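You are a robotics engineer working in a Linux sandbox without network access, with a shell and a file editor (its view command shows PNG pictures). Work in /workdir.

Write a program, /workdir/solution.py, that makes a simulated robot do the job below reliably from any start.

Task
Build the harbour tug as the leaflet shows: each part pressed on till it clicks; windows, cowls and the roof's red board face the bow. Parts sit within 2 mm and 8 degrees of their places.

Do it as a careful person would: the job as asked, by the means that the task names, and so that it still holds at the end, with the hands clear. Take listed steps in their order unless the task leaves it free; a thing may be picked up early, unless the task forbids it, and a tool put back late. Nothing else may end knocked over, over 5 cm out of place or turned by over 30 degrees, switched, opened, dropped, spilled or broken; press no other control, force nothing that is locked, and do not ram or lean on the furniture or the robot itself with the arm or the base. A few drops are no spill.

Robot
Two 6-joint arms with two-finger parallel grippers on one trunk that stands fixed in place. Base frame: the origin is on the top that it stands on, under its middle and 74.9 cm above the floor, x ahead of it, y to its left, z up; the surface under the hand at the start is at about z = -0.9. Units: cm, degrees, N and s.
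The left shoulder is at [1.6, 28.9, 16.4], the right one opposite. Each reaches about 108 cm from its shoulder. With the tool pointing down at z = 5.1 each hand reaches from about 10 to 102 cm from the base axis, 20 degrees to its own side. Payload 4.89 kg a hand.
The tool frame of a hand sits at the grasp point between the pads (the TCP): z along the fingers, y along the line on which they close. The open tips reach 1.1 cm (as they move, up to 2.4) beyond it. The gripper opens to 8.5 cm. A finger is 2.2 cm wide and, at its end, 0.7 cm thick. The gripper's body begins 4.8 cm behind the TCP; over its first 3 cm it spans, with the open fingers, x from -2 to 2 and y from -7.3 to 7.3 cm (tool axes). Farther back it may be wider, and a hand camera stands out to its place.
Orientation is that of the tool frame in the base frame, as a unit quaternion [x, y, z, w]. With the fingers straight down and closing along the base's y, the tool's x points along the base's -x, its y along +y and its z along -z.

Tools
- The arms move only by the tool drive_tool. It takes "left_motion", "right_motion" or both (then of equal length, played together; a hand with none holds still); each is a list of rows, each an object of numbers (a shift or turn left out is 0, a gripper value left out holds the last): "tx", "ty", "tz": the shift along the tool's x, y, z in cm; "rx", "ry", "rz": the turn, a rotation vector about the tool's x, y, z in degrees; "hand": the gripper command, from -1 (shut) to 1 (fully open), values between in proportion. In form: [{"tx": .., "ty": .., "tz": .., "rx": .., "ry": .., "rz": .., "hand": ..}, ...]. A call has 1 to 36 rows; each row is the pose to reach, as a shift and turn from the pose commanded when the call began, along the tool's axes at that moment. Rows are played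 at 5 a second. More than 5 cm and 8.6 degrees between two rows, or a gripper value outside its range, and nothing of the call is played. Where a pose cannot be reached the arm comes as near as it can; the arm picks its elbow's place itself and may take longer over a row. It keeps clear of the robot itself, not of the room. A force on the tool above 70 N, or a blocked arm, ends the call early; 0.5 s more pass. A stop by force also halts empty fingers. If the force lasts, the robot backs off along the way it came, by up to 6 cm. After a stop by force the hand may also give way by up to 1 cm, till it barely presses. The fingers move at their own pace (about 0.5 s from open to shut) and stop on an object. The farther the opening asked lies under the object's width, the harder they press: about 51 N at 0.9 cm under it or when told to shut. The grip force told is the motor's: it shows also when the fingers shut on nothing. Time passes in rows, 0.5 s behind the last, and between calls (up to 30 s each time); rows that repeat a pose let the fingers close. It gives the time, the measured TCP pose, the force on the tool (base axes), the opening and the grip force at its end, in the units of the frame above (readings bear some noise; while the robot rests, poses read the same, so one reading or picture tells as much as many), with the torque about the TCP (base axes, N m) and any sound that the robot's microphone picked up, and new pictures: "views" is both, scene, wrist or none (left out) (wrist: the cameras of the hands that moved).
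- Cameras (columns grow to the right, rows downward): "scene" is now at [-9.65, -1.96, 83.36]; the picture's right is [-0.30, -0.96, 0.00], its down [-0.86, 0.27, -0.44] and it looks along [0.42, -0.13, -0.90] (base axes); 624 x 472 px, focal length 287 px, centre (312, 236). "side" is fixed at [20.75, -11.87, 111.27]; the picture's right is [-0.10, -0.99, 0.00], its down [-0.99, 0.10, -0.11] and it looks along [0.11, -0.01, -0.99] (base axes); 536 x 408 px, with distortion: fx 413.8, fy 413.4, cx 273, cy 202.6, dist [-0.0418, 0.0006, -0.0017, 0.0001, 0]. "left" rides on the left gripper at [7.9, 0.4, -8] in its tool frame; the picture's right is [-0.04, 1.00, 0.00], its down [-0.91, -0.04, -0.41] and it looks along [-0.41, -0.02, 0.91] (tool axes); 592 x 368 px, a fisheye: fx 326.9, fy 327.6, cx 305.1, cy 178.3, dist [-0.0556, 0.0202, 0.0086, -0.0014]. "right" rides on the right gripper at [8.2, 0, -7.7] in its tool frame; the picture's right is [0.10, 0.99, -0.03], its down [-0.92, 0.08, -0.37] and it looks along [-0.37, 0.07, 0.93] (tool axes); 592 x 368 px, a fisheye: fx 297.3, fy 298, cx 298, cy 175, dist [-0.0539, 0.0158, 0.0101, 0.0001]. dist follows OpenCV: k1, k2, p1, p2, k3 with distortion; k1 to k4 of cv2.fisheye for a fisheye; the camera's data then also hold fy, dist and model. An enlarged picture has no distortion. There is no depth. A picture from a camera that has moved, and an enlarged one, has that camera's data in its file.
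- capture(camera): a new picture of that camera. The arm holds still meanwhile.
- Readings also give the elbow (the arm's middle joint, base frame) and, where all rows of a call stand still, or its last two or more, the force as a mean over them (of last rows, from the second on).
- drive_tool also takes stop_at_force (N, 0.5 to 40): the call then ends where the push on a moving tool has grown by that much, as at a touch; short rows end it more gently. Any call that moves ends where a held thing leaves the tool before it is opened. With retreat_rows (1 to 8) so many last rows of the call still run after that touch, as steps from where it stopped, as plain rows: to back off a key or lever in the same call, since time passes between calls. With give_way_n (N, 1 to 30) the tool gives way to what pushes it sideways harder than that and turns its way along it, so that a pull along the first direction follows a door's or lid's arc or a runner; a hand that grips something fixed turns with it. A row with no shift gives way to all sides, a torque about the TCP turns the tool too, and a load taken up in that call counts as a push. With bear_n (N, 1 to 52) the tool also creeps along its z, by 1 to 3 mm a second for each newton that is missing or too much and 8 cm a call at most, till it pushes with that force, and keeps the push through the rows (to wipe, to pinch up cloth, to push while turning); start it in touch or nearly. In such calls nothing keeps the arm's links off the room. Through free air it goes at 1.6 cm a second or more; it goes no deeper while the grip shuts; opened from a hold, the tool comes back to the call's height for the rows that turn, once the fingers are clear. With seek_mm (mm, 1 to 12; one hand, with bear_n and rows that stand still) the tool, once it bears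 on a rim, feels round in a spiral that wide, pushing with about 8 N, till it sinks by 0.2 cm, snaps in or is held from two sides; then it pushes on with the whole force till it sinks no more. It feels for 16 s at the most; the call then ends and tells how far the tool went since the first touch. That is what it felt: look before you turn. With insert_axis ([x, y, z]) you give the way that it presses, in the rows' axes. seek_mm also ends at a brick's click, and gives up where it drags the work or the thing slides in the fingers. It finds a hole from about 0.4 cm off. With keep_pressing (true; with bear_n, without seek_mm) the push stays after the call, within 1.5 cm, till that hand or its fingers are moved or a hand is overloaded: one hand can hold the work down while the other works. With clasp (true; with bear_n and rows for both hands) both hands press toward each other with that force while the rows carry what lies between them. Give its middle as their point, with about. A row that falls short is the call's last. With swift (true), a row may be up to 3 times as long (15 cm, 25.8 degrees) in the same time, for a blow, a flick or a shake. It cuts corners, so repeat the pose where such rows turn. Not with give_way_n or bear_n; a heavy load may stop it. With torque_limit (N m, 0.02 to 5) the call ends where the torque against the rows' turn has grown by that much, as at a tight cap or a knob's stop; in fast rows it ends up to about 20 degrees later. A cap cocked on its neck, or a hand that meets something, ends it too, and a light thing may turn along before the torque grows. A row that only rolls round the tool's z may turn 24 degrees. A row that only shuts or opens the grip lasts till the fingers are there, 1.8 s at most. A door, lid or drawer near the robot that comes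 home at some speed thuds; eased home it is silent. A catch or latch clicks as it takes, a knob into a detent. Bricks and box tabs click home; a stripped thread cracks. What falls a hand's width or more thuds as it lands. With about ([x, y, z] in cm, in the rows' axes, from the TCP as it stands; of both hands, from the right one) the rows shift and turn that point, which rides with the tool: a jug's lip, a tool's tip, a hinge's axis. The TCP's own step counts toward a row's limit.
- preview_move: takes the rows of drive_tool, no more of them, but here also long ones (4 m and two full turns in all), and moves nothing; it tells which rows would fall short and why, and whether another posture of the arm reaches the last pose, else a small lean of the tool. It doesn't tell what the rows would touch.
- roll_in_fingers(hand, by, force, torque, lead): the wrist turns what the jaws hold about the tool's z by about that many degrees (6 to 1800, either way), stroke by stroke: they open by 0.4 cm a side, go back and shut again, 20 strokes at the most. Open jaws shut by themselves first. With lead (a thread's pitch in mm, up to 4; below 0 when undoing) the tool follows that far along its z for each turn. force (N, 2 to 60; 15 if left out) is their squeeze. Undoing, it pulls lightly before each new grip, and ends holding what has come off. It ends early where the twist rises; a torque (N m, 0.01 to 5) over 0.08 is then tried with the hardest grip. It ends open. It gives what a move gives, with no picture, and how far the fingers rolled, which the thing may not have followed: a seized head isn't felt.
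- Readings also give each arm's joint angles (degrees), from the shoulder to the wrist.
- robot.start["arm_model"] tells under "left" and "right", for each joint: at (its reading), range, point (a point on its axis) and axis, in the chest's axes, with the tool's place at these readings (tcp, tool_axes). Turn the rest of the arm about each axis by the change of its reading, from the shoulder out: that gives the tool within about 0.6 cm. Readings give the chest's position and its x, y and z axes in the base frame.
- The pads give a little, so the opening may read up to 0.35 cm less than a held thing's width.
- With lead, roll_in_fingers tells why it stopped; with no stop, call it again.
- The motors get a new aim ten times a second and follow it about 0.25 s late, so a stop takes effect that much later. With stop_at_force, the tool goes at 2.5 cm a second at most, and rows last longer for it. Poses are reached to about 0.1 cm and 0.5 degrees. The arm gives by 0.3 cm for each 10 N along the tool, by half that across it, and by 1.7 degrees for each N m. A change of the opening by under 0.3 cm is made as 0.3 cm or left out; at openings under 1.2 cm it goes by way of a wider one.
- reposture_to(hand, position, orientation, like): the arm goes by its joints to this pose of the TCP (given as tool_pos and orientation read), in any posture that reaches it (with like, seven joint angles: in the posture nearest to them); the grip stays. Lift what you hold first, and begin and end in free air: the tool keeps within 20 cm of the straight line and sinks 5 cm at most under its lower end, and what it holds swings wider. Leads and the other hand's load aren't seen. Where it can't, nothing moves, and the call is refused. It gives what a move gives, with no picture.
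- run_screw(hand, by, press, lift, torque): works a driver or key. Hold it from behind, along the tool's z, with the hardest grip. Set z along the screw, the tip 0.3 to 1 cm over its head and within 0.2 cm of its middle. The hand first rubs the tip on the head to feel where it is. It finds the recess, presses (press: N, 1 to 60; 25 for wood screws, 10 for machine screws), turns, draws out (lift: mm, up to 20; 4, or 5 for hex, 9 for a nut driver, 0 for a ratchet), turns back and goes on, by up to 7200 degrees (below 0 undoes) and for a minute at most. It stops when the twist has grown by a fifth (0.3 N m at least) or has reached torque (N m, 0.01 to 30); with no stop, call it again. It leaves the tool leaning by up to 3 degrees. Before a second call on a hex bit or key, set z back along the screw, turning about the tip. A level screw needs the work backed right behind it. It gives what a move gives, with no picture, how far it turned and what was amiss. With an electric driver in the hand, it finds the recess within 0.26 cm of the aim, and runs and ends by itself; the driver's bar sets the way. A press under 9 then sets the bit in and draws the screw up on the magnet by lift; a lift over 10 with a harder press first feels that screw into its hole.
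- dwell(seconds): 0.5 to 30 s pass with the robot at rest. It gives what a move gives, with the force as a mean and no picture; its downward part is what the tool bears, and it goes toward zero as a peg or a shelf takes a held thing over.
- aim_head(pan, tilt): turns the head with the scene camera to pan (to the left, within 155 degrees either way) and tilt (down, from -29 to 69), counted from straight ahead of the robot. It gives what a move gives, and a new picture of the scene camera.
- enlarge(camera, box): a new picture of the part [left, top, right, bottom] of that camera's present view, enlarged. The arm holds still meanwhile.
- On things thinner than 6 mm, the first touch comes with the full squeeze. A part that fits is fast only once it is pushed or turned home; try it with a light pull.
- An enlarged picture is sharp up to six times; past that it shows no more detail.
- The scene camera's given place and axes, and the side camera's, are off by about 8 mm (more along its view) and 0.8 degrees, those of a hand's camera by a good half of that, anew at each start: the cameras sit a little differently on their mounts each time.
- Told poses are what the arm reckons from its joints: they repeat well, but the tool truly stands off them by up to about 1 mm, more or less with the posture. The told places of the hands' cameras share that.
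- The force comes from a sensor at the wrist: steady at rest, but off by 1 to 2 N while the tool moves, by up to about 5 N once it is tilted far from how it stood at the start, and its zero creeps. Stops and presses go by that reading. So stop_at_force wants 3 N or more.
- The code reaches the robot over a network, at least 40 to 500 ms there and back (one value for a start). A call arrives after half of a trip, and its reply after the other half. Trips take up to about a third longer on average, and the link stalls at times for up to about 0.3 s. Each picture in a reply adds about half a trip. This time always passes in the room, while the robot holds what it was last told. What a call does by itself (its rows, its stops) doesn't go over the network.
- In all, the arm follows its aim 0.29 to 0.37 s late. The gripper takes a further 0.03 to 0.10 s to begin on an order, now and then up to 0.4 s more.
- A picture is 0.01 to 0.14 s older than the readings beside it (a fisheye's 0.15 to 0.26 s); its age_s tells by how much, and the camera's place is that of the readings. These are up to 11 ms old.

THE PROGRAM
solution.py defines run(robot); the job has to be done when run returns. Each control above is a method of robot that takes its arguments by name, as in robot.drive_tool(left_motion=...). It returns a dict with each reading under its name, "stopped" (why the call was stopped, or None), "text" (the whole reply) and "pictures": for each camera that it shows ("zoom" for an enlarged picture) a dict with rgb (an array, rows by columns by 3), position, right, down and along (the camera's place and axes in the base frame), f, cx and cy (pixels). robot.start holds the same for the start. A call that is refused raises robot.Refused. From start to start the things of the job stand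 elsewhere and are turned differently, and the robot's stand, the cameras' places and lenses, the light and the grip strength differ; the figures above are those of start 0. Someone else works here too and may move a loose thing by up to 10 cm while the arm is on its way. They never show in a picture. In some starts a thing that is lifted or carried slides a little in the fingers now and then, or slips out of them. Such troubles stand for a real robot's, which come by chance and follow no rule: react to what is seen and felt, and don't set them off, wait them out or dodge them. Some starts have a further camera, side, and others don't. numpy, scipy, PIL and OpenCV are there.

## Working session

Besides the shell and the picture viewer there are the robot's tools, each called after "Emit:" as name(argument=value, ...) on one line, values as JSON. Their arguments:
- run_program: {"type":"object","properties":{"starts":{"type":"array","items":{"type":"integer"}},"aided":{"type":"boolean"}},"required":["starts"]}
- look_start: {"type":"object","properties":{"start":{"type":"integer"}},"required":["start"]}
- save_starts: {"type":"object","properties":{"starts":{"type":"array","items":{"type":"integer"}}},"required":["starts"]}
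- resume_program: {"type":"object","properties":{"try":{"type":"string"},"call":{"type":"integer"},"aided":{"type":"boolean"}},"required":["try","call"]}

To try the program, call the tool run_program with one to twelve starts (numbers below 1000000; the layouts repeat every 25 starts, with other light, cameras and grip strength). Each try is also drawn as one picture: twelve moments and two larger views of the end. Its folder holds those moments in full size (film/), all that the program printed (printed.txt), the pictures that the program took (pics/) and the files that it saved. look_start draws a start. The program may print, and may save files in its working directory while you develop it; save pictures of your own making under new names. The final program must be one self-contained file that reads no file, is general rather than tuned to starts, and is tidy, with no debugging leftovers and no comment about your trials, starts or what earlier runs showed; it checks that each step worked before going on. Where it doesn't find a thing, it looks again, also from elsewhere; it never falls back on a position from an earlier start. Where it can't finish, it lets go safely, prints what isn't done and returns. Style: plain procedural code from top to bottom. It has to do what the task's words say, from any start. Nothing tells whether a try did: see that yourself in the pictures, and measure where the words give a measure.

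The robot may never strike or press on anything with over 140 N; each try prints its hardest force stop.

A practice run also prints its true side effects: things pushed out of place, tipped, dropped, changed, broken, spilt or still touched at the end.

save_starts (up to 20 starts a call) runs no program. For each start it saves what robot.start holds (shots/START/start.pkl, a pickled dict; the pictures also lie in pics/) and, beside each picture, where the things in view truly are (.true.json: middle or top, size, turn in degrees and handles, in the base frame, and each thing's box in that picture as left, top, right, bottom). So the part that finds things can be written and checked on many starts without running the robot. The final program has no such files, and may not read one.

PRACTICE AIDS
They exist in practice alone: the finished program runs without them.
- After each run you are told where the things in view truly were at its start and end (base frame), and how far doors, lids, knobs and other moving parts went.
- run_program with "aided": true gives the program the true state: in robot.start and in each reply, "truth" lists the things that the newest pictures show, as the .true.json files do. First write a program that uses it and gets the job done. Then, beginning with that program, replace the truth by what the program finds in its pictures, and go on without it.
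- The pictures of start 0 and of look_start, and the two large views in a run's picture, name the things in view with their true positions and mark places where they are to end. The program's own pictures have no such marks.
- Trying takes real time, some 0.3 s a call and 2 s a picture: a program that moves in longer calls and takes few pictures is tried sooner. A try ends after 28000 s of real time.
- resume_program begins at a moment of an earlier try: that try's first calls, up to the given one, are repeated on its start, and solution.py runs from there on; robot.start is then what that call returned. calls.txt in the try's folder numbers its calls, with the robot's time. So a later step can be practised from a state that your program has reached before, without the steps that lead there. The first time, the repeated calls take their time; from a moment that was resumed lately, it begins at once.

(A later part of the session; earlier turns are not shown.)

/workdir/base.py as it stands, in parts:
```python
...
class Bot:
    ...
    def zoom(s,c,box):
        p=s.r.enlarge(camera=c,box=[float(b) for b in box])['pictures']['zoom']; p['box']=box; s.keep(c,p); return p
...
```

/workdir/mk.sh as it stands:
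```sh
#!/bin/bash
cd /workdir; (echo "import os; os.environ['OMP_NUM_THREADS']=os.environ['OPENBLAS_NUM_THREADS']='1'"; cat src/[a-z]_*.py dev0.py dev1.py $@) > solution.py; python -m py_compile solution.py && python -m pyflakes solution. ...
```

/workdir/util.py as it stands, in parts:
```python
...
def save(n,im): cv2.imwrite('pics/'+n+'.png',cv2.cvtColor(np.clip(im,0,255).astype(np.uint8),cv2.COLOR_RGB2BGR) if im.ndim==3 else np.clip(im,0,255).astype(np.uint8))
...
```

View /workdir/runs/039_start145/film.png

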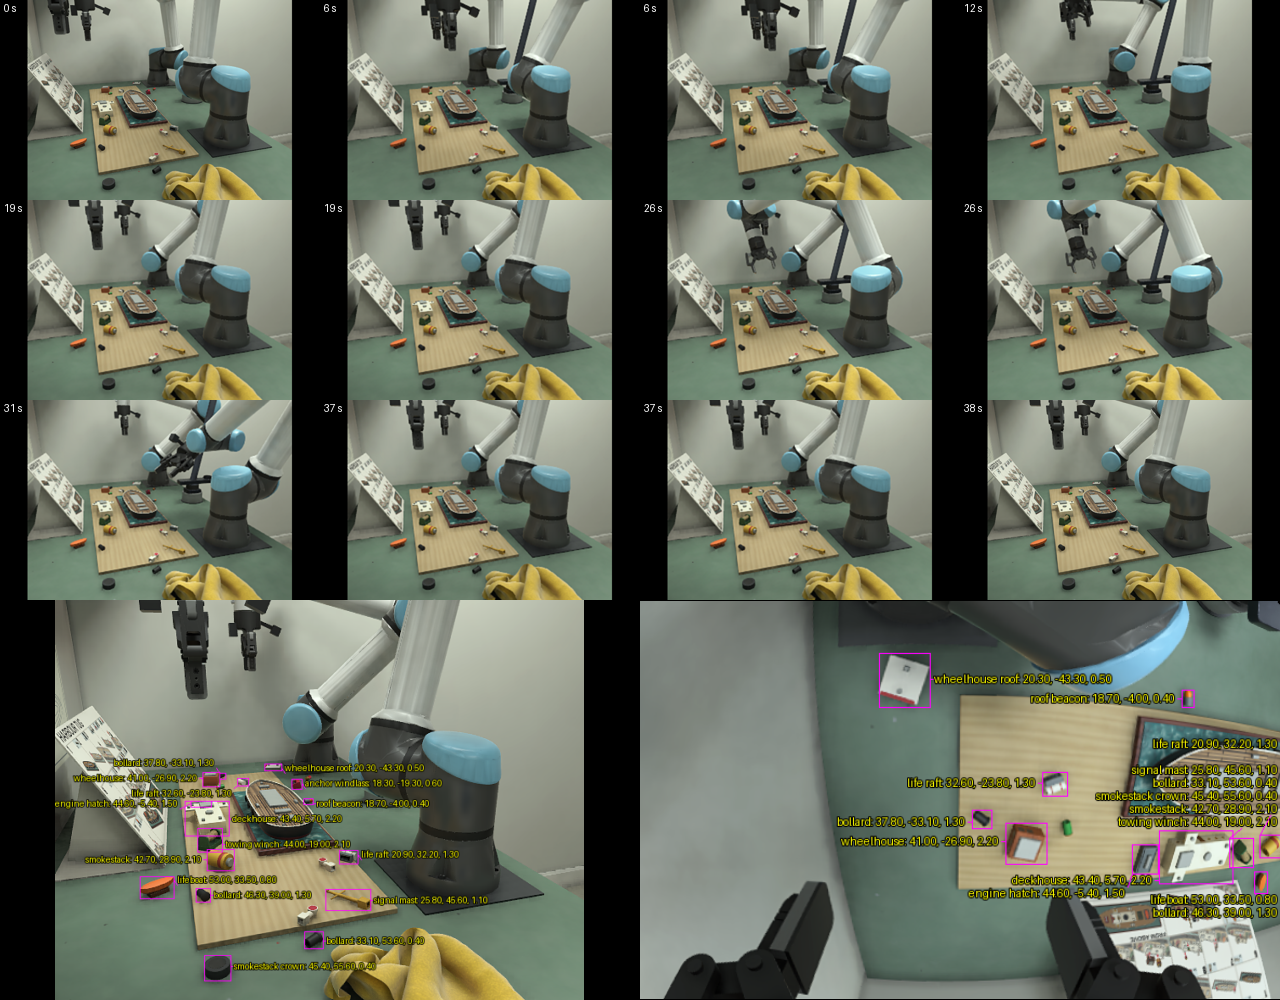

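View /workdir/runs/039_start148/film.png

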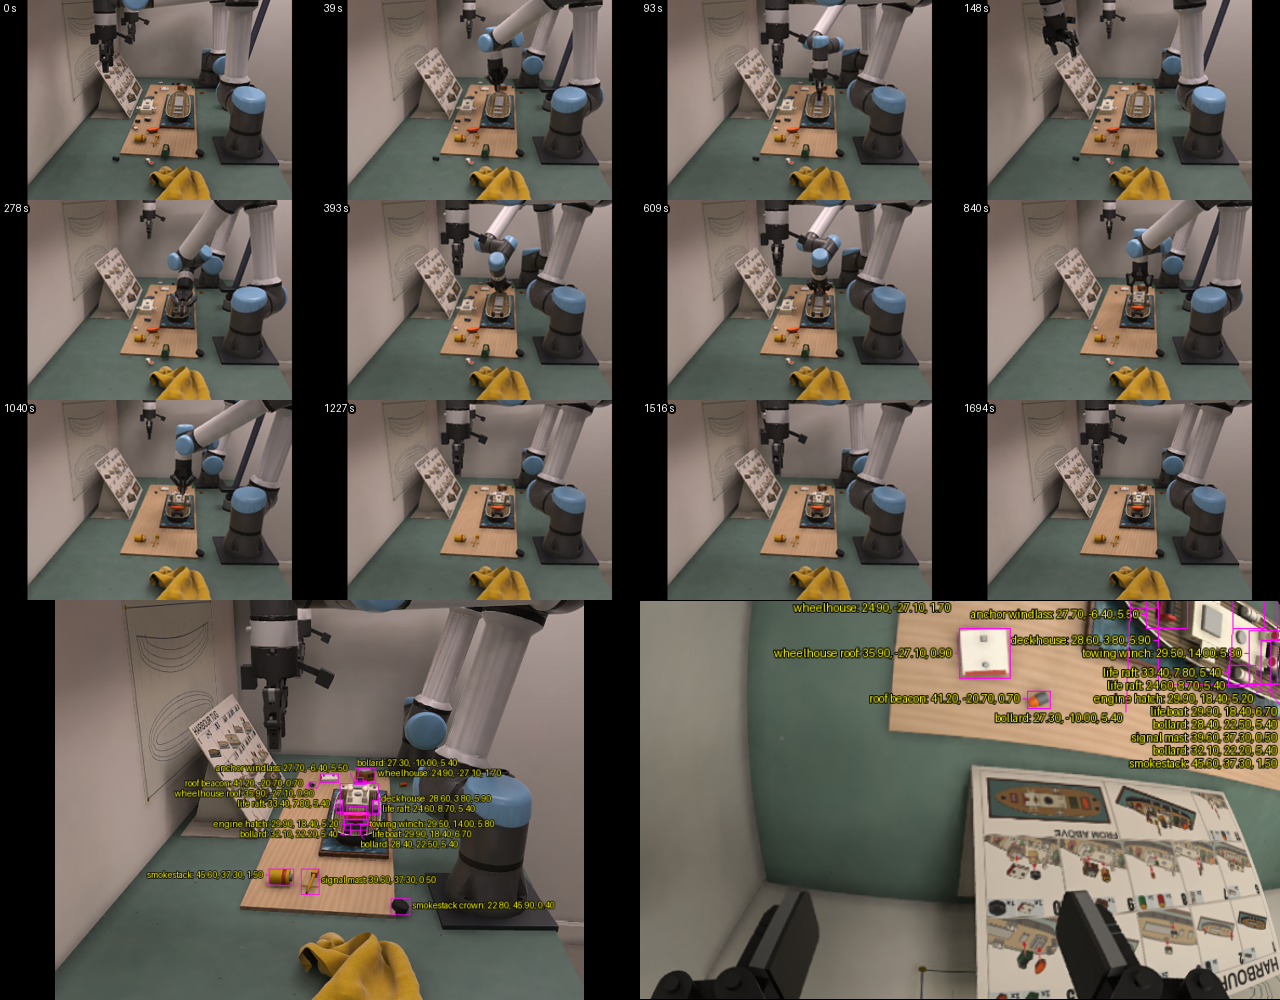

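View /workdir/runs/039_start143/film.png

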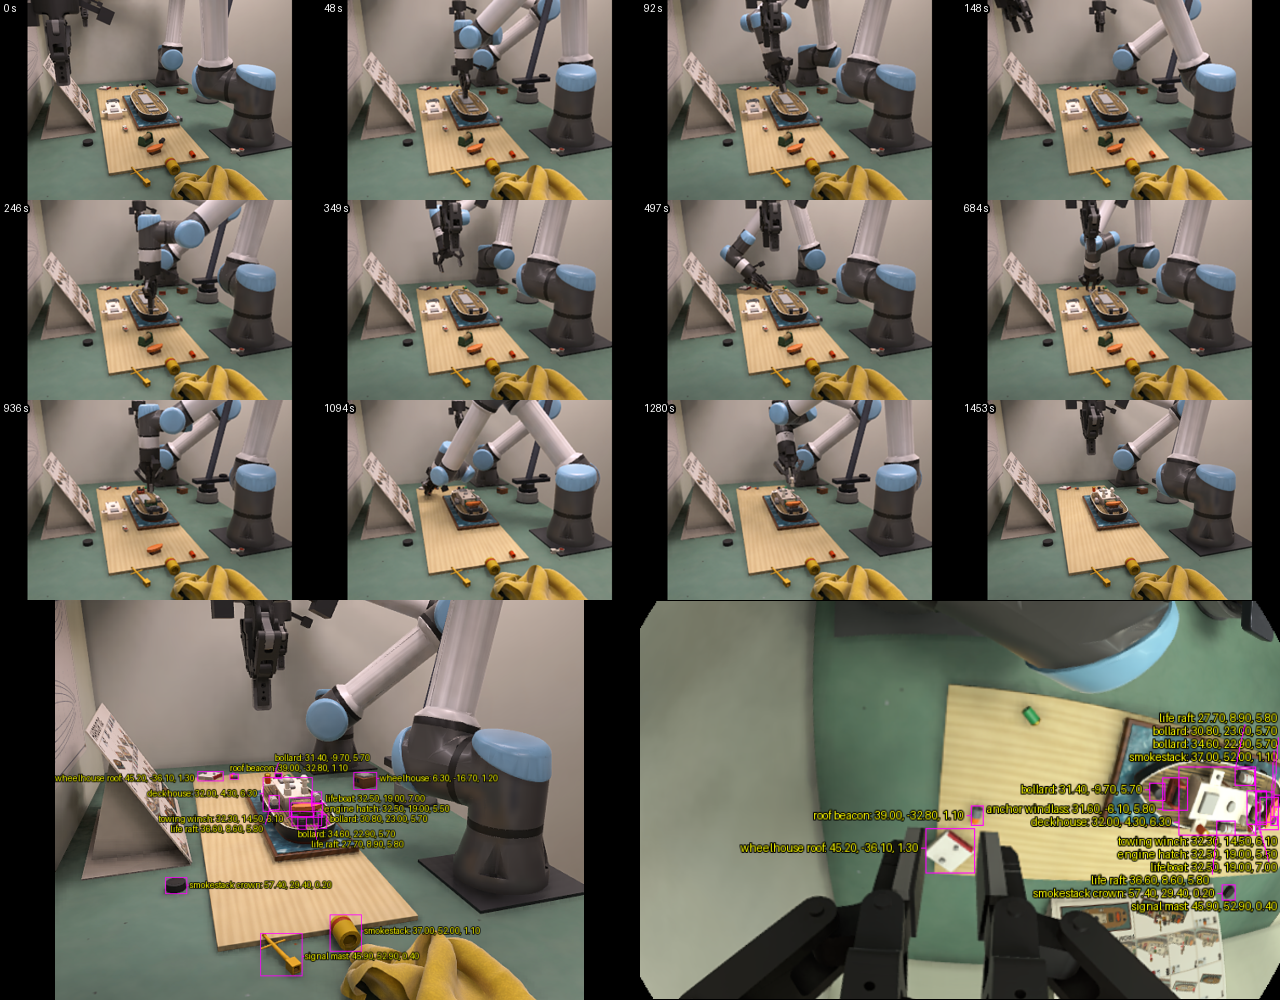

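```bash
cd /workdir && ./mk.sh; cat dev0.py; cat src/l_stock.py; ls runs/039_start148/pics | wc -l; ls runs/039_start148/pics | tail -5
```

```text
import pickle,time,sys
np.set_printoptions(suppress=True,precision=2,linewidth=250)
OUT=[]; LOG=[]
def P(*a):
    if not OUT: OUT.append(open('out.txt','w'))
    print(*a,file=OUT[0],flush=True)
def stack():
    f=sys._getframe(2); n=[]
    while f:
        if f.f_code.co_name not in ('run','<module>','drive','wrapped','_run_code','_run_module_code','run_path','_run_module_as_main'): n.append(f.f_code.co_name)
        f=f.f_back
    return '<'.join(n[:3])
class Spy:
    def __init__(s,r): s.r=r; s.start=r.start; s.Refused=r.Refused; s.n=0
    def __getattr__(s,name):
        def call(**k):
            r=getattr(s.r,name)(**k); s.n+=1
            if name=='preview_move' and 'short' in r['text']: P(' PREVIEW',r['text'][:200])
            if name=='drive_tool':
                h='left' if 'left_motion' in k else 'right'
                extra=[l.replace("the force on the tool changed by as much as was asked; the commanded pose now lies on the row's line, as far along as the tool got",'FORCE') for l in r['text'].split('\n') if not l.startswith(('left_','right_','chest','head','time_s','left joints','right joints','stops so far'))]
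                P(' #%d'%s.n,r['time_s'],stack(),h[0],len(k[h+'_motion']),r[h+'_tool_pos'],'F',r[h+'_force'],'w',r[h+'_width'],*extra)
            return r
        return call
_ph=photograph
def photograph(hand,target,radius):
    v=_ph(hand,target,radius); v.n=len(LOG); d=dict(vars(v)); d.update(blurs={},target=target,tag=stack(),rgb=cv2.imencode('.webp',v.rgb,[cv2.IMWRITE_WEBP_QUALITY,101])[1],q={h:joints(h) for h in SIDE}); LOG.append(d)
    P('photo',v.n,d['tag'],hand,target,v.pose[:3,3],joints(hand).round(),'cpu',round(time.process_time())); return v
def dump():
    pickle.dump(dict(log=LOG,**{k:v for k,v in vars(world).items() if k not in('robot','reading','kit') and not k.endswith('_model')}),open('log.pkl','wb'))
def overlap(a, b):
    return any(point_gaps(p.middle, q.pose @ part_boxes(q.kind)).min() < .35 for p, q in ((a, b), (b, a)))


def forget(part):
    world.loose = [other for other in world.loose if other is not part]
    world.hints = [other for other in world.hints if other is not part]


def is_surplus(part):
    """Whether there are enough better sightings of its kind."""
    better = sum(other.kind == part.kind and other.belief > part.belief for other in world.loose)
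    return better >= sum(seat.kind == part.kind and not seat.filled for seat in world.seats)


def is_explained(hint):
    """Whether a hint lies on a part that is known well."""
    return any(point_gaps(hint.middle, part.pose @ part_boxes(part.kind)).min() < .8 for part in world.loose if part.belief > .45)


def review(views, target, radius):
    """Brings the list of loose parts up to date around a target. What several views show counts as checked."""
    for view in views:
        read_colours(view)
    world.loose = [part for part in world.loose if judge(part.kind, part.pose, 1, views).votes > -.25
                   and (len(views) == 1 or apart(part.middle, target) > radius)]
    for part in world.loose:
        if part.checked or len(views) > 1:
            claim(part, views)
    found, hints = recognise(views, target, radius + 1)
    world.hints = [hint for hint in world.hints if apart(hint.middle, target) > min(radius, 12)] + hints * (len(views) == 1)
    for new in found:
        new.checked = len(views) > 1 and apart(new.middle, target) < radius
        rivals = [part for part in world.loose if overlap(part, new)]
        if all((new.checked, new.merit) > (part.checked, part.merit) for part in rivals):
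            world.loose = [part for part in world.loose if not overlap(part, new)] + [new]
    world.loose = [part for part in world.loose if part.belief > .33 or not is_surplus(part)]


def survey(tilt):
    """Looks over the whole bench, tile by tile."""
    tiles = []
    for row, y in enumerate(range(-46, 47, 23)):
        for x in (-20, 3, 26)[::(-1) ** row]:
            target = spot(world.bench, (x, y, -DECK_HEIGHT))
            if abs(target[1]) > BASE_Y - 10:
                target[0] = max(target[0], BASE_X + 17)
            hand = nearer_hand(target)
            view = look(hand, target, 17.5, 44, tilt) or look(OTHER[hand], target, 17.5, 44, tilt)
            tiles += [(view, target)] if view else []
    if 'board' not in world.room:
        map_bench([view for view, _ in tiles])
    while tiles:
        view, target = tiles.pop()
        review([view], target, 22)


def scan(point):
    """Looks over the bench around a point, from high above."""
    hand = nearer_hand(point)
    view = look(hand, point, 15, 38) or look(OTHER[hand], point, 15, 38)
    if view:
        review([view], point, 18)


def turn_windows(hand, part, views):
    """Looks at the wheelhouse from more sides until it is plain where its windows are."""
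    for tilt in (37, 45, 45, 37):
        views += filter(None, [look(hand, part.middle, 6, 21, tilt, views[-3:])])
        match = window_match(part.pose, views)
        if np.diff(np.sort(match))[-1] > .7:
            break
    part.pose = part.pose @ turn(Z, 90 * match.argmax())


def inspect(part, least_support):
    """Looks closely, from two sides, at the place where a part is believed to lie, and gives the parts seen there."""
    views, size = [], world.kit[part.kind].radius
    for hand, tilt in product(sorted(SIDE, key=lambda hand: hand != nearer_hand(part.middle)), (25, 30)):
        if len(views) < 2:
            views += filter(None, [look(hand, part.middle, size + 3.5, 18 + size, tilt, views)])
    if len(views) < 2:
        forget(part)
        return []
    review(views, part.middle, 3)
    found = [new for new in world.loose if apart(new.middle, part.middle) < 3 and new.support > least_support]
    for new in found:
        if new.kind == 'wheelhouse':
            turn_windows(views[-1].hand, new, views)
    return found


def locate(seat):
    """A loose part for a seat, just inspected. Where there is none, it looks around, and then over the whole bench."""
    home = spot(world.hull @ seat.pose, world.kit[seat.kind].middle)
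    for tilt in (25, 13, 37, None):
        world.hints.append(Record(kind=seat.kind, middle=home, votes=.4))
        for least_support in np.linspace(.58, .48, 7):
            known = [part for part in world.loose if part.kind == seat.kind]
            parts = (known or [part for part in world.loose if not part.checked and is_surplus(part)]
                     or [hint for hint in world.hints if hint.kind == seat.kind and not is_explained(hint)])
            if not parts:
                break
            part = max(parts, key=lambda part: min(part.belief, .4) - apart(part.middle, home) / 1000 if known else part.votes)
            found = [new for new in inspect(part, least_support) if new.kind == seat.kind]
            if found:
                return min(found, key=lambda new: apart(new.middle, part.middle))
            if known:
                scan(part.middle)
        if tilt:
            survey(tilt)
    raise GiveUp(f'the {seat.kind} is not to be found')


466
796_zoom.png
799_zoom.json
799_zoom.png
801_zoom.json
801_zoom.png
```

```bash
cd /workdir; ls runs | tail -5; head -1 solution.py; wc -l solution.py; cat src/j_colour.py
```

```text
039_start148
039_start149
039_start153
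039_start154
039_start155
import os; os.environ['OMP_NUM_THREADS']=os.environ['OPENBLAS_NUM_THREADS']='1'
2368 solution.py
# ---------------------------------------------------------------- colours, and the bench

# Colours as tints, taken against the grey of the pegs: red against green, blue against green, and brightness.
# The last two figures are how much hue and brightness scatter.
TINTS = {
    'table': (-.115, -.07, -.4, .035, .22), 'wood': (.13, -.22, -.1, .03, .22), 'plate': (-.02, .04, -.7, .025, .35),
    'deck': (.12, -.31, -.33, .03, .33), 'water': (-.14, .055, -.24, .04, .28), 'peg': (0, -.01, -.1, .025, .26),
    'black': (.01, 0, -1.15, .035, .36), 'slate': (-.035, .03, -.45, .025, .3),
    'white': (.03, -.05, .19, .03, .25), 'red': (.51, -.06, -.55, .045, .33), 'green': (-.17, -.17, -.8, .055, .32),
    'lime': (-.41, -.3, -.6, .045, .28), 'rope': (.1, -.27, -.25, .03, .33), 'brown': (.26, -.22, -.75, .04, .32),
    'orange': (.35, -.35, -.24, .045, .3), 'teak': (.28, -.2, -.6, .055, .3), 'glass': (.1, -.06, -1.2, .12, .36),
    'yellow': (.16, -.47, -.2, .03, .3), 'brass': (.16, -.45, -.6, .04, .37), 'amber': (.33, -.44, -.5, .045, .33)}
COLOURS = list(TINTS)
HIDDEN = len(COLOURS)
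SRGB_TOE, MAP_STEP = 14., .2
MAP_POINTS = np.stack(np.meshgrid(np.arange(-30, 42, MAP_STEP), np.arange(-60, 72, MAP_STEP), [0.]), -1)[:, :, 0]


def tint(rgb, hand):
    is_clipped, rgb = rgb > 245, np.float32(1.08 * (rgb + SRGB_TOE) / (world.grey[hand] + SRGB_TOE))
    rgb = np.where(is_clipped, rgb.max(-1, keepdims=True), rgb)
    hue = np.log(rgb[..., ::2] / rgb[..., 1:2])
    brightness = np.log(rgb.mean(-1, keepdims=True).clip(0, 1.4))
    return np.concatenate([hue / np.sqrt(1 + 2 * np.square(hue).sum(-1, keepdims=True)), brightness], -1)


def likeness(tints, colour):
    """How well tints match a colour, from 0 to 1. Strong colours scatter more, most of all in hue."""
    (a, b), strength = unit(colour[:2]), norm(colour[:2])
    axes = np.array([(a, b, 0), (-b, a, 0), Z]).T / (colour[3] + .06 * strength, colour[3] + .3 * strength ** 2, colour[4])
    distance = np.square((tints - np.float32(colour[:3])) @ np.float32(axes)).sum(-1)
    return 1 / (1 + np.square(distance / 8))


def typical_tint(tints, colour):
    """A surface's colour as these samples show it; known so, it scatters less."""
    alike = tints[likeness(tints, colour) > .3]
    if len(alike) < 200:
        return colour
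    r, b, g = np.median(alike, axis=0)
    return r, b, g - .08, .016, colour[4]


def peg_grey(views):
    """The colour in which a camera shows the grey tops of the pegs."""
    tops = carry(world.hull, world.peg_model.skin[world.peg_model.normal[:, 2] > .99])
    samples = []
    for view in views:
        at = pixels(view, tops)
        samples.append(sample(view.rgb, at[None])[0][((at > 0) & (at < len(view.rgb))).all(1)])
    return np.median(np.vstack(samples), axis=0)


def paint(image, view, points, value):
    """Fills the outline of a convex solid in a picture."""
    local = carry(inv(view.pose), points)
    if (local[:, 2] > 3).any():
        at = to_pixels(view, local[local[:, 2] > 3])
        cv2.fillConvexPoly(image, cv2.convexHull(at.clip(-3e4, 3e4).round().astype(np.int32)), value)


def disc(diameter):
    return cv2.getStructuringElement(cv2.MORPH_ELLIPSE, (int(diameter) | 1,) * 2)


def robot_mask(view):
    """The pixels of a view that the robot itself covers."""
    mask = np.zeros(view.rgb.shape[:2], np.uint8)
    for corners in carry(np.concatenate([view.tool @ finger_boxes(view.opening, view.opening), TRUNK]), CORNERS):
        paint(mask, view, corners, 1)
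    for hand, q in view.joints.items():
        for middle, radius in zip(ball_middles(hand, link_frames(hand, q)), BALLS[:, 4]):
            if spot(inv(view.pose), middle)[2] > radius + 4:
                paint(mask, view, middle + radius * DIRECTIONS, 1)
    return mask


def survey_map(views, height):
    """The tints in the views, laid on a level plane: a stack of maps with the bench's x along the columns."""
    maps = []
    for view in views:
        at = pixels(view, carry(world.bench, MAP_POINTS + height * Z))
        seen = ((at > 0) & (at < len(view.rgb) - 1)).all(-1) & (sample(robot_mask(view), at) == 0)
        tints = tint(sample(cv2.GaussianBlur(view.rgb, (0, 0), 1.5), at), view.hand)
        maps.append(np.where(seen[..., None], tints, np.nan).astype(np.float32))
    return np.array(maps)


def best_rectangle(evidence, low, high):
    """The frame and the corners of the slightly turned rectangle that holds the most evidence; low to high is surely inside."""
    best = (-np.inf,)
    core = ((np.array([low, high]) - MAP_POINTS[0, 0, :2]) / MAP_STEP).astype(int)
    for yaw in np.arange(-8, 8, .2):
        turned_map = sample(np.nan_to_num(evidence), (carry(turn(Z, yaw), MAP_POINTS) - MAP_POINTS[0, 0]) / MAP_STEP)
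        sums = turned_map[core[0, 1]:core[1, 1]].sum(0).cumsum(), turned_map[:, core[0, 0]:core[1, 0]].sum(1).cumsum()
        ends = 1 + np.array([(s[:a].argmin(), b + s[b:].argmax()) for s, a, b in zip(sums, *core)]).T
        total = turned_map[ends[0, 1]:ends[1, 1], ends[0, 0]:ends[1, 0]].sum()
        if total > best[0]:
            best = total, world.bench @ turn(Z, yaw), *(MAP_POINTS[0, 0, :2] + (ends - .5) * MAP_STEP)
    return best[1:]


def map_bench(views):
    """Finds the board, the leaflet and any other large thing on the table."""
    top = -DECK_HEIGHT * world.scale
    table, shown = top - BOARD_HEIGHT, {}
    for name, height in (('wood', top), ('table', table)):
        maps = survey_map(views, height)
        world.tints[name] = typical_tint(maps[:, ::4, ::4].reshape(-1, 3), TINTS[name])
        shown[name] = likeness(maps, (*world.tints[name][:3], .025, .3))
    points = carry(world.bench, MAP_POINTS + table * Z)
    in_open = point_gaps(points, world.hull @ world.hull_boxes[[-len(HULL_PEGS) - 1]])[..., 0] > 3
    frame, low, high = best_rectangle((np.fmin.reduce(shown['wood']) - .4) * in_open, (-4, -34), (16, 34))
    world.board = frame @ box((*low, table), (*high, top))
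    bare = np.where(point_gaps(points, world.board[None])[..., 0] < .6, 1, np.fmax.reduce(shown['table']))
    frame, low, high = best_rectangle((.5 - bare) * (np.abs(MAP_POINTS[..., 0] - 24.5) < 5), (26.5, -10), (29, 10))
    leaflet = frame @ leaflet_boxes(np.array([low[0], high[1], table]), np.array([*low, table]))
    bare[point_gaps(points, frame @ box([(*low, -9)], [(60, high[1], 0)]))[..., 0] < 3] = 1
    large = cv2.morphologyEx(np.uint8(bare < .5), cv2.MORPH_OPEN, disc(7 / MAP_STEP))
    clutter = []
    for row in range(0, len(large), 10):
        columns = np.flatnonzero(np.diff(np.r_[0, large[row:row + 10].mean(0) > .3, 0])).reshape(-1, 2)
        clutter += [box(MAP_POINTS[row, a] + table * Z, MAP_POINTS[row, b - 1] + (MAP_STEP, 10 * MAP_STEP, table + 4))
                    for a, b in columns]
    world.room.update(board=world.board[None], leaflet=leaflet, clutter=world.bench @ np.reshape(clutter, (-1, 4, 4)))


def outlined(view, scene):
    """Where outlines show on the boat's plain white tops: that is all that gives a white part away there."""
    tops = np.zeros(view.rgb.shape[:2], np.uint16)
    for number, (colour, points) in enumerate(scene):
        paint(tops, view, points, 0)
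        paint(tops, view, points[points[:, 2] > points[:, 2].max() - .1], number * (colour == 'white'))
    tops[robot_mask(view) > 0] = 0
    plain = ((tops > 0) & (cv2.morphologyEx(tops, cv2.MORPH_GRADIENT, disc(1.3 * view.density + 12)) == 0))[::2, ::2]
    rise = cv2.morphologyEx(cv2.blur(view.tints[..., 2], (2, 2)), cv2.MORPH_GRADIENT, np.ones((3, 3)))
    ridge = cv2.morphologyEx(rise, cv2.MORPH_TOPHAT, np.ones((5, 5)))
    lines = plain & (ridge > max(.016, 6 * np.median(np.r_[0, ridge[plain]])))
    return cv2.morphologyEx(np.uint8(lines), cv2.MORPH_CLOSE, disc(1.6 * view.density))


def read_colours(view):
    """Adds to a view, for each colour, how much each pixel speaks for a loose part of that colour."""
    scene = [('plate', corners) for corners in carry(PLATES, CORNERS)] + [('wood', carry(world.board, CORNERS))]
    scene += [(colour, carry(world.hull, points)) for colour, points in world.hull_model.solids]
    expected = np.zeros(view.rgb.shape[:2], np.uint8)
    flat_clutter = world.room['clutter'] @ box((-1, -1, -1), (1, 1, -.5))
    for corners in carry(np.concatenate([world.room['leaflet'], flat_clutter]), CORNERS):
        paint(expected, view, corners, HIDDEN)
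    for colour, points in scene:
        paint(expected, view, points, COLOURS.index(colour))
    expected[robot_mask(view) > 0] = HIDDEN
    expected = expected[::2, ::2]
    view.tints = tint(cv2.GaussianBlur(view.rgb, (0, 0), 1)[::2, ::2], view.hand)
    view.density = view.f / view.pose[2, 3] / 2
    spread = np.ones((2 * int(.25 * view.density) + 1,) * 2, np.uint8)
    view.strange = np.float32(expected != HIDDEN)
    for number in np.unique(expected[expected != HIDDEN]):
        colour, there = world.tints[COLOURS[number]], expected == number
        if COLOURS[number] in ('table', 'wood', 'plate'):
            colour = typical_tint(view.tints[there], colour)
        view.strange = np.minimum(view.strange, 1 - likeness(view.tints, colour) * cv2.dilate(np.uint8(there), spread))
    view.strange = np.maximum(view.strange, outlined(view, scene))
    alike = np.array([likeness(view.tints, world.tints[name]) for name in COLOURS])
    votes = alike * (view.strange + .1 * (expected != HIDDEN)) - (1 - alike) * np.where(expected == HIDDEN, .2, .6)
    view.votes = np.pad(votes, ((0, 0), (1, 1), (1, 1)))
```

```bash
cd /workdir && cat src/k_find.py
```

```text
# ---------------------------------------------------------------- finding the parts

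ALL_TURNS = pose(Rotation.from_quat(RANDOM.normal(size=(6000, 4))).as_matrix(), np.zeros(3))


def resting_poses(model, is_round):
    """The ways in which a shape can lie on a level floor, with its middle over the origin."""
    hull, centre, poses = ConvexHull(model.corners), model.skin.mean(0), []
    faces = np.unique(hull.equations.round(3), axis=0)
    for face in faces[np.argsort(-(faces[:, :3] @ centre + faces[:, 3]))]:
        T = swing(face[:3], -Z)
        corners = carry(T, model.corners - centre)
        foot = ConvexHull(corners[corners[:, 2] < corners[:, 2].min() + .025, :2], qhull_options='QJ')
        known = any(abs(angle(T[2, :3], Z) - angle(U[2, :3], Z)) < 16 if is_round else angle(T[2, :3], U[2, :3]) < 16
                    for U in poses)
        if foot.equations[:, 2].max() < .1 * corners[:, 2].min() and not known:
            poses.append(shift(-spot(T, model.middle) * (1, 1, 0) - carry(T, model.corners)[:, 2].min() * Z) @ T)
    return np.array(poses)


def build_kit():
    """Models of the parts at the kit's scale, each with what shows of it from every direction."""
    world.kit = {}
    for kind, (solids, marks, symmetry) in KIT.items():
        model = world.kit[kind] = build_model(solids + marks, world.scale)
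        colours = [COLOURS.index(solids[0][0] if colour == 'hole' else colour) for colour, _ in model.solids]
        model.colour = np.array(colours)[model.skin_solid]
        model.rests = resting_poses(model, symmetry == 0)
        weights = np.maximum(DIRECTIONS @ model.normal[:800].T, 0)
        for weight, direction in zip(weights, DIRECTIONS):
            k = np.flatnonzero(weight)
            weight[k] *= cast(model, 200 * direction, model.skin[k] + .01 * model.normal[k]).min(1) > 1
        shares = weights.cumsum(1) / weights.sum(1, keepdims=True)
        model.shown = np.array([np.searchsorted(share, (np.arange(300) * .618034 + .001) % 1) for share in shares])
        model.shown_area = weights.mean(1) * model.area


def colour_votes(model, T, view, count):
    """For each pose, the mean vote of the pixels that the model would cover, and the area that it would show."""
    local = inv(view.pose) @ T
    side = (np.einsum('nij,ni->nj', local[:, :3, :3], -spot(local, model.middle)) @ DIRECTIONS.T).argmax(1)
    k = model.shown[side, :count]
    at = (to_pixels(view, carry(local, model.skin[k])) / 2 + 1.5).astype(int).clip(0, view.votes.shape[1] - 1)
    return view.votes[model.colour[k], at[..., 1], at[..., 0]].mean(1), model.shown_area[side]


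def colour_merit(model, T, views, count=300):
    """For each pose, the area of the pictures that the model would explain."""
    return np.mean([np.multiply(*colour_votes(model, T, view, count)) for view in views], axis=0)


def floor_height(points):
    """The height of what a thing would lie on at each of the points."""
    heights = np.full(len(points), world.board[2, 3] - BOARD_HEIGHT / 2)
    built = [seat.pose @ part_boxes(seat.kind) for seat in world.seats if seat.filled]
    boxes = np.concatenate([world.board[None], world.hull @ np.concatenate([world.hull_boxes, *built])])
    boxes = near_boxes(points, 99 * Z, boxes) if len(points) else boxes
    tops = boxes[:, 2, 3] + np.abs(boxes[:, 2, :3]).sum(1)
    for into, top in zip(inv(boxes), tops):
        over = np.abs(carry(into, points * (1, 1, 0) + (top - .05) * Z)).max(1) < 1
        heights[over] = np.maximum(heights[over], top)
    return heights


def on_level(view, at, heights):
    """The points at given heights that show at given pixels."""
    rays = np.c_[(at - view.centre) / view.f, np.ones(len(at))] @ view.pose[:3, :3].T
    return view.pose[:3, 3] + rays * ((heights - view.pose[2, 3]) / rays[:, 2])[..., None]


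def first_guesses(kind, views, target, radius):
    """Poses, far enough apart, in which a part of this kind would explain something in the views."""
    model, view = world.kit[kind], views[0]
    size = np.ptp(model.corners, axis=0).min()
    step = max(round(.2 * size * view.density), 1)
    votes = cv2.blur(view.votes[np.unique(model.colour), 1:-1, 1:-1].max(0), (step + 1, step + 1))[::step, ::step]
    at = 2. * step * np.argwhere(cv2.morphologyEx(votes, cv2.MORPH_CLOSE, np.ones((5, 5))) > .35)[:, ::-1]
    floors = floor_height(on_level(view, at, world.hull[2, 3] - 3))
    for level in world.hull[2, 3] + np.array([1, 3.7, 7.4]):
        under = floor_height(on_level(view, at, level))
        floors = np.where(np.abs(under + 1 - level) < 1.5, under, floors)
    points = on_level(view, at, floors + 1)
    near = (apart(points, target) < radius) & (point_gaps(points, world.room['bench']).min(1) > .5)
    near &= (points[:, 0] > -5) & (carry(inv(world.bench), points)[:, 1] < 65)
    at, floors = at[near], floors[near]
    if len(at) == 0:
        return []
    poses, votes = [], []
    for rest, yaw in product(model.rests, range(0, 360, 10 if model.radius > 3.5 else 20)):
        height = spot(rest, model.middle)[2]
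        T = shift(on_level(view, at, floors + height) - height * Z) @ (turn(Z, yaw) @ rest)
        vote = np.multiply(*colour_votes(model, T, view, 20))
        best = np.argsort(-vote)[:100]
        poses.append(T[best])
        votes.append(vote[best])
    T = np.concatenate(poses)[np.argsort(-np.concatenate(votes))[:3000]]
    if len(views) > 1:
        rays = unit(spot(T[:800], model.middle) - view.pose[:3, 3])
        T = np.concatenate([shift(depth * rays) @ T[:800] for depth in (-1, -.5, 0, .5, 1)])
    merit, guesses = colour_merit(model, T, views, 60), []
    while len(guesses) < 6 and merit.max() > .15 * model.shown_area.mean():
        guesses.append(T[merit.argmax()])
        merit[norm(spot(T, model.middle) - spot(guesses[-1], model.middle), axis=1) < size] = 0
    return guesses


def fit_colours(model, T, views, slack):
    """Moves a model to where it best explains the colours in the views."""
    for scale in (1, .7, .5, .3):
        steps = RANDOM.normal(size=(120, 6)) * slack * scale
        steps[0] = 0
        merit = colour_merit(model, nudge(steps, spot(T, model.middle)) @ T, views, 160)
        T = nudge(steps[np.argsort(-merit)[:8]].mean(0), spot(T, model.middle)) @ T
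    return T


def judge(kind, T, support, views):
    """A sighting of a part: how well colours and edges bear it out, and how much of the pictures it explains."""
    votes, areas = np.array([colour_votes(world.kit[kind], T[None], view, 300) for view in views])[..., 0].T
    return Record(kind=kind, pose=T, middle=spot(T, world.kit[kind].middle), support=support, votes=votes.mean(),
                  belief=max(votes.mean(), 0) * support, merit=(votes * areas).mean() * support ** 3)


def turned_from(kind, T, U):
    """By how much poses of a part differ in their turn, leaving out turns that make no difference."""
    round_axis = angle(T[..., :3, 0], U[:3, 0])
    round_axis = (0, round_axis, np.minimum(round_axis, 180 - round_axis))[KIT[kind][2]]
    return np.maximum(angle(T[..., :3, 2], U[:3, 2]), round_axis)


def is_on_seat(part, seat):
    home = world.hull @ seat.pose
    return norm((part.pose - home)[:3, 3]) < .45 and turned_from(seat.kind, part.pose, home) < 10


def rest_angles(kind, T):
    """By how much a part leans from each of its ways of lying."""
    ups = world.kit[kind].rests[:, 2, :3]
    return angle(ups, T[2, :3]) if KIT[kind][2] else np.abs(angle(ups, Z) - angle(T[2, :3], Z))


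def fit_from(kind, poses, views, slack, count):
    """Fits of a part that begin at those of the given poses that suit the colours best."""
    model, sightings, cover = world.kit[kind], [], box_cover(PLATES)
    merit = colour_merit(model, poses, views, 120)
    least = max(.4 * merit.max(), 0)
    for _ in range(count):
        if merit.max() <= least:
            break
        T = poses[merit.argmax()]
        merit[turned_from(kind, poses, T) < 22] = 0
        merit[angle(poses[:, 2, :3], T[2, :3]) < 30] *= .85
        T, support = fit_edges(model, fit_colours(model, T, views, slack), views, np.maximum(slack, .04), (.35,), cover)
        if support > .45:
            sightings.append(judge(kind, *fit_edges(model, T, views, np.maximum(slack, .04), (.18,), cover), views))
    return sightings


def fit_part(kind, T, views):
    """The best fit of a part near a rough pose: at rest on a level floor or, failing that, leaning on something."""
    model, is_close = world.kit[kind], len(views) > 1
    level, free = np.array((.15, .15, .1, .02, .02, .1)), np.array((.2, .2, .3, .12, .12, .12))

    def worth(sighting):
        corners = carry(sighting.pose, model.corners)
        gap = (corners[:, 2] - floor_height(corners)).min()
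        return sighting.merit * np.clip(1.2 - abs(gap), .6, 1) * (1 if rest_angles(kind, sighting.pose).min() < 6 else .85)

    best = judge(kind, fit_colours(model, T, views, free if is_close else level), .01, views)
    rests = np.concatenate(turn(Z, np.arange(0, 360, 6))[:, None] @ model.rests)
    floors = np.unique(floor_height(best.middle + CORNERS).round(2))
    rests = np.concatenate([shift((*best.middle[:2], floor)) @ rests for floor in floors])
    best = max([best] + fit_from(kind, rests, views, level, 7 if is_close else 3), key=worth)
    for turns in np.split(ALL_TURNS, 3) * is_close:
        if best.votes > .3 and best.support < .75:
            turns = shift(best.middle - spot(turns, model.middle) + .3 * RANDOM.normal(size=(len(turns), 3))) @ turns
            best = max([best] + fit_from(kind, turns, views, free, 8), key=worth)
        if .3 < best.support:
            ways = best.pose @ turn(Z, np.arange(0, 360, 90 if KIT[kind][2] == 1 else 360))
            fits = [fit_edges(model, way, views, free, (.25, .15), box_cover(PLATES)) for way in ways]
            best = max([best] + [judge(kind, *fit, views) for fit in fits], key=worth)
        if best.support < .4:
            break
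    return best


def window_match(T, views):
    """For each of four ways round, how well the dark patches on the wheelhouse's walls match its windows."""
    pattern, dark = np.array([(1, 1, 1), (1, 1, -1), (-1, -1, -1), (-1, 1, 1)]), np.zeros((4, 3))
    patches = np.array([[(2.14, y + dy, z + dz) for dy, dz in product(np.linspace(-.25, .25, 5), repeat=2)]
                        for z, y in product((.7, 1.75), (-1.3, 0, 1.3))]) * world.scale
    for view, k in product(views, range(4)):
        wall = T @ turn(Z, 90 * k)
        facing = wall[:3, 0] @ unit(view.pose[:3, 3] - spot(wall, patches[1, 0]))
        if facing > .25:
            below, pane = np.log(sample(view.rgb, pixels(view, carry(wall, patches)))[..., 0].mean(1) + 3).reshape(2, 3)
            dark[k] += (facing - .2) * np.clip((below - pane - .06) / .12, -1, 1)
    return np.array([(np.roll(pattern, k, 0) * dark).sum() for k in range(4)])


def claim(part, views):
    """Takes the pixels that a part covers out of the votes."""
    for view in views:
        mask = np.zeros(view.rgb.shape[:2], np.uint8)
        for _, points in world.kit[part.kind].solids:
            paint(mask, view, carry(part.pose, points), 1)
        mask = np.pad(cv2.dilate(mask[::2, ::2], np.ones((3, 3))), 1) > 0
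        view.votes[:, mask] = np.minimum(view.votes[:, mask] / 3, 0)


def seated_part(views, target, radius):
    """A list with the next part in it, if close views show its edges where it would stand on its peg."""
    seat = next(seat for seat in world.seats if not seat.filled)
    T = shift(.15 * Z) @ world.hull @ seat.pose
    if len(views) == 1 or apart(T[:3, 3], target) > radius:
        return []
    T, support = fit_edges(world.kit[seat.kind], T, views, (.1, .1, .15, .05, .05, .03), (.3, .18), boat_cover())
    part = judge(seat.kind, T, support, views)
    return [part] if support > .5 and part.votes > 0 and is_on_seat(part, seat) else []


def recognise(views, target, radius):
    """The loose parts that the views show near a target, and hints of more: their colours, without their edges.

    The sighting that explains most goes first.
    """
    kinds = sorted({seat.kind for seat in world.seats if not seat.filled})
    found = seated_part(views, target, radius)
    for part in found:
        claim(part, views)
    for _ in range(2):
        guesses = [Record(kind=kind, pose=T, support=None) for kind in kinds for T in first_guesses(kind, views, target, radius)]
        hints = []
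        while guesses:
            sightings = [judge(guess.kind, guess.pose, guess.support or 1.1, views) for guess in guesses]
            k = np.argmax([sighting.merit for sighting in sightings])
            guess, best = guesses.pop(k), sightings[k]
            if guess.support is None and best.votes > .15:
                guesses.append(fit_part(guess.kind, guess.pose, views))
            elif guess.support and best.votes > .25 and best.support > .45:
                found.append(best)
                claim(best, views)
            elif best.votes > .25:
                model = world.kit[best.kind]
                around = shift(spot(turn(Z, np.arange(0, 360, 45)), 1.5 * model.radius * X)) @ best.pose
                best.votes -= np.maximum(colour_votes(model, around, views[0], 100)[0], 0).mean() * 2
                hints.append(best)
    return found, hints
```

Emit:
run_program(starts=[143,145,148])

```text
start 143: the program ran to its end; ended at 1727 s after 832 calls; force stops 0; side effects: none; picture: runs/040_start143/film.png
truly, at the start (base frame, cm): deckhouse middle [46.0, 5.8, 2.1], turned 88.0 degrees; towing winch middle [40.1, 36.4, 2.0], turned -51.0 degrees; engine hatch middle [44.3, -9.3, 1.4], turned -74.0 degrees; lifeboat middle [39.0, 43.0, 1.6], turned 111.0 degrees; anchor windlass middle [17.5, -17.0, 0.4], turned -107.0 degrees; wheelhouse middle [6.3, -16.7, 1.2], turned -74.0 degrees; wheelhouse roof middle [45.2, -36.1, 1.3], turned 142.0 degrees; signal mast middle [45.9, 52.9, 0.4], turned 107.0 degrees; roof beacon middle [39.0, -32.8, 1.1], turned 82.0 degrees; smokestack middle [37.0, 52.0, 1.1], turned 169.0 degrees; smokestack crown middle [57.4, 29.4, 0.2], turned 163.0 degrees; bollard middle [35.1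, 37.6, 1.1], turned 143.0 degrees; bollard middle [22.6, -37.0, 1.1], turned 117.0 degrees; bollard middle [26.7, -34.9, 1.1], turned -23.0 degrees; life raft middle [22.2, 19.5, 0.3], turned 74.0 degrees; life raft middle [29.6, -39.9, 0.3], turned 85.0 degrees
truly, at the end (base frame, cm): deckhouse middle [32.0, 4.3, 6.3], turned -92.0 degrees; towing winch middle [32.4, 14.5, 6.1], turned -92.0 degrees; engine hatch middle [32.5, 19.0, 5.5], turned 88.0 degrees; lifeboat middle [32.5, 19.0, 7.0], turned 88.0 degrees; anchor windlass middle [31.6, -6.0, 5.8], turned -92.0 degrees; wheelhouse middle [31.8, -0.3, 9.1], turned -92.0 degrees; wheelhouse roof middle [31.8, -0.3, 11.0], turned -92.0 degrees; signal mast middle [31.9, 1.2, 15.4], turned -93.0 degrees; roof beacon middle [31.8, -1.8, 12.4], turned -106.0 degrees; smokestack middle [32.0, 5.5, 9.7], turned -75.0 degrees; smokestack crown middle [32.0, 5.5, 12.0], turned -177.0 degrees; bollard middle [31.5, -9.6, 5.7], turned -62.0 degrees; bollard middle [34.6, 22.9, 5.7], turned 134.0 degrees; bollard middle [30.8, 23.1, 5.7], turned 166.0 degrees; life raft middle [36.6, 8.6, 5.8], turned 88.0 degrees; life raft middle [27.7, 8.9, 5.8], turned -93.0 degrees
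Trying again: the cowl does not sit well between the fingers.
The tug is built.

start 145: the program ran to its end; ended at 38 s after 16 calls; force stops 0; side effects: none; picture: runs/040_start145/film.png
truly, at the start (base frame, cm): deckhouse middle [43.4, 5.7, 2.2], turned -87.0 degrees; towing winch middle [44.0, 19.0, 2.1], turned -36.0 degrees; engine hatch middle [44.6, -5.4, 1.5], turned 90.0 degrees; lifeboat middle [53.0, 33.5, 0.8], turned -61.0 degrees; anchor windlass middle [18.3, -19.3, 0.6], turned 173.0 degrees; wheelhouse middle [41.0, -26.9, 2.2], turned -101.0 degrees; wheelhouse roof middle [20.3, -43.3, 0.5], turned -17.0 degrees; signal mast middle [25.8, 45.6, 1.1], turned -56.0 degrees; roof beacon middle [18.7, -4.0, 0.4], turned -171.0 degrees; smokestack middle [42.7, 28.9, 2.1], turned 152.0 degrees; smokestack crown middle [45.4, 55.6, 0.4], turned 55.0 degrees; bollard middle [46.3, 39.0, 1.3], turned -157.0 degrees; bollard middle [33.1, 53.6, 0.4], turned -61.0 degrees; bollard middle [37.8, -33.1, 1.3], turned 144.0 degrees; life raft middle [20.9, 32.2, 1.3], turned -48.0 degrees; life raft middle [32.6, -23.8, 1.3], turned 114.0 degrees
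truly, at the end (base frame, cm): deckhouse middle [43.4, 5.7, 2.2], turned -87.0 degrees; towing winch middle [44.0, 19.0, 2.1], turned -36.0 degrees; engine hatch middle [44.6, -5.4, 1.5], turned 90.0 degrees; lifeboat middle [53.0, 33.5, 0.8], turned -61.0 degrees; anchor windlass middle [18.3, -19.3, 0.6], turned 173.0 degrees; wheelhouse middle [41.0, -26.9, 2.2], turned -101.0 degrees; wheelhouse roof middle [20.3, -43.3, 0.5], turned -17.0 degrees; signal mast middle [25.8, 45.6, 1.1], turned -56.0 degrees; roof beacon middle [18.7, -4.0, 0.4], turned -171.0 degrees; smokestack middle [42.7, 28.9, 2.1], turned 152.0 degrees; smokestack crown middle [45.4, 55.6, 0.4], turned 55.0 degrees; bollard middle [46.3, 39.0, 1.3], turned -157.0 degrees; bollard middle [33.1, 53.6, 0.4], turned -61.0 degrees; bollard middle [37.8, -33.1, 1.3], turned 144.0 degrees; life raft middle [20.9, 32.2, 1.3], turned -48.0 degrees; life raft middle [32.6, -23.8, 1.3], turned 114.0 degrees
Not finished: the arm was stopped on its way. Not fitted: all parts.

start 148: the program ran to its end; ended at 1776 s after 762 calls; force stops 0; side effects: none; picture: runs/040_start148/film.png
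truly, at the start (base frame, cm): deckhouse middle [44.8, 3.8, 1.7], turned 88.0 degrees; towing winch middle [35.7, 46.5, 1.6], turned -8.0 degrees; engine hatch middle [44.3, -10.7, 1.0], turned -35.0 degrees; lifeboat middle [40.8, 29.4, 1.2], turned -70.0 degrees; anchor windlass middle [25.8, -38.3, 0.1], turned -127.0 degrees; wheelhouse middle [24.9, -27.1, 1.7], turned -148.0 degrees; wheelhouse roof middle [35.9, -27.1, 0.9], turned 5.0 degrees; signal mast middle [39.6, 37.3, 0.5], turned 79.0 degrees; roof beacon middle [41.2, -20.7, 0.7], turned -153.0 degrees; smokestack middle [45.5, 37.3, 1.5], turned -96.0 degrees; smokestack crown middle [22.9, 45.9, 0.4], turned 17.0 degrees; bollard middle [53.6, 49.3, -0.1], turned -118.0 degrees; bollard middle [48.3, 19.6, 0.8], turned -102.0 degrees; bollard middle [30.0, -39.5, -0.1], turned 170.0 degrees; life raft middle [43.7, 17.6, 0.8], turned -19.0 degrees; life raft middle [38.6, -41.8, -0.1], turned -169.0 degrees
truly, at the end (base frame, cm): deckhouse middle [28.6, 3.8, 5.9], turned -95.0 degrees; towing winch middle [29.5, 14.0, 5.8], turned 85.0 degrees; engine hatch middle [29.9, 18.4, 5.2], turned 85.0 degrees; lifeboat middle [29.9, 18.4, 6.7], turned -95.0 degrees; anchor windlass middle [27.7, -6.4, 5.5], turned 85.0 degrees; wheelhouse middle [24.9, -27.2, 1.7], turned -148.0 degrees; wheelhouse roof middle [35.9, -27.1, 0.9], turned 5.0 degrees; signal mast middle [39.6, 37.3, 0.5], turned 79.0 degrees; roof beacon middle [41.2, -20.7, 0.7], turned -153.0 degrees; smokestack middle [45.6, 37.3, 1.5], turned -96.0 degrees; smokestack crown middle [22.8, 45.9, 0.4], turned 16.0 degrees; bollard middle [28.4, 22.5, 5.4], turned -180.0 degrees; bollard middle [32.2, 22.2, 5.4], turned -47.0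 degrees; bollard middle [27.3, -10.0, 5.4], turned 0.0 degrees; life raft middle [33.4, 7.8, 5.4], turned 85.0 degrees; life raft middle [24.6, 8.6, 5.4], turned -95.0 degrees
Not finished: the red light is not to be found. Not fitted: red light, green light, wheelhouse, smokestack, roof, crown, mast, beacon.
```

```bash
cd /workdir && rm -f pics/a.png; python - <<'EOF'
from PIL import Image, ImageDraw
import glob
fs=sorted(glob.glob('runs/039_start148/pics/*zoom.png'))[-128:][:48]; W=Image.new('RGB',(8*200,6*200))
for i,f in enumerate(fs):
    im=Image.open(f).resize((200,200)); ImageDraw.Draw(im).text((3,3),f[-12:-9],fill='yellow'); W.paste(im,(i%8*200,i//8*200))
W.save('pics/a.png'); print(len(fs))
EOF
```

```text
48
```

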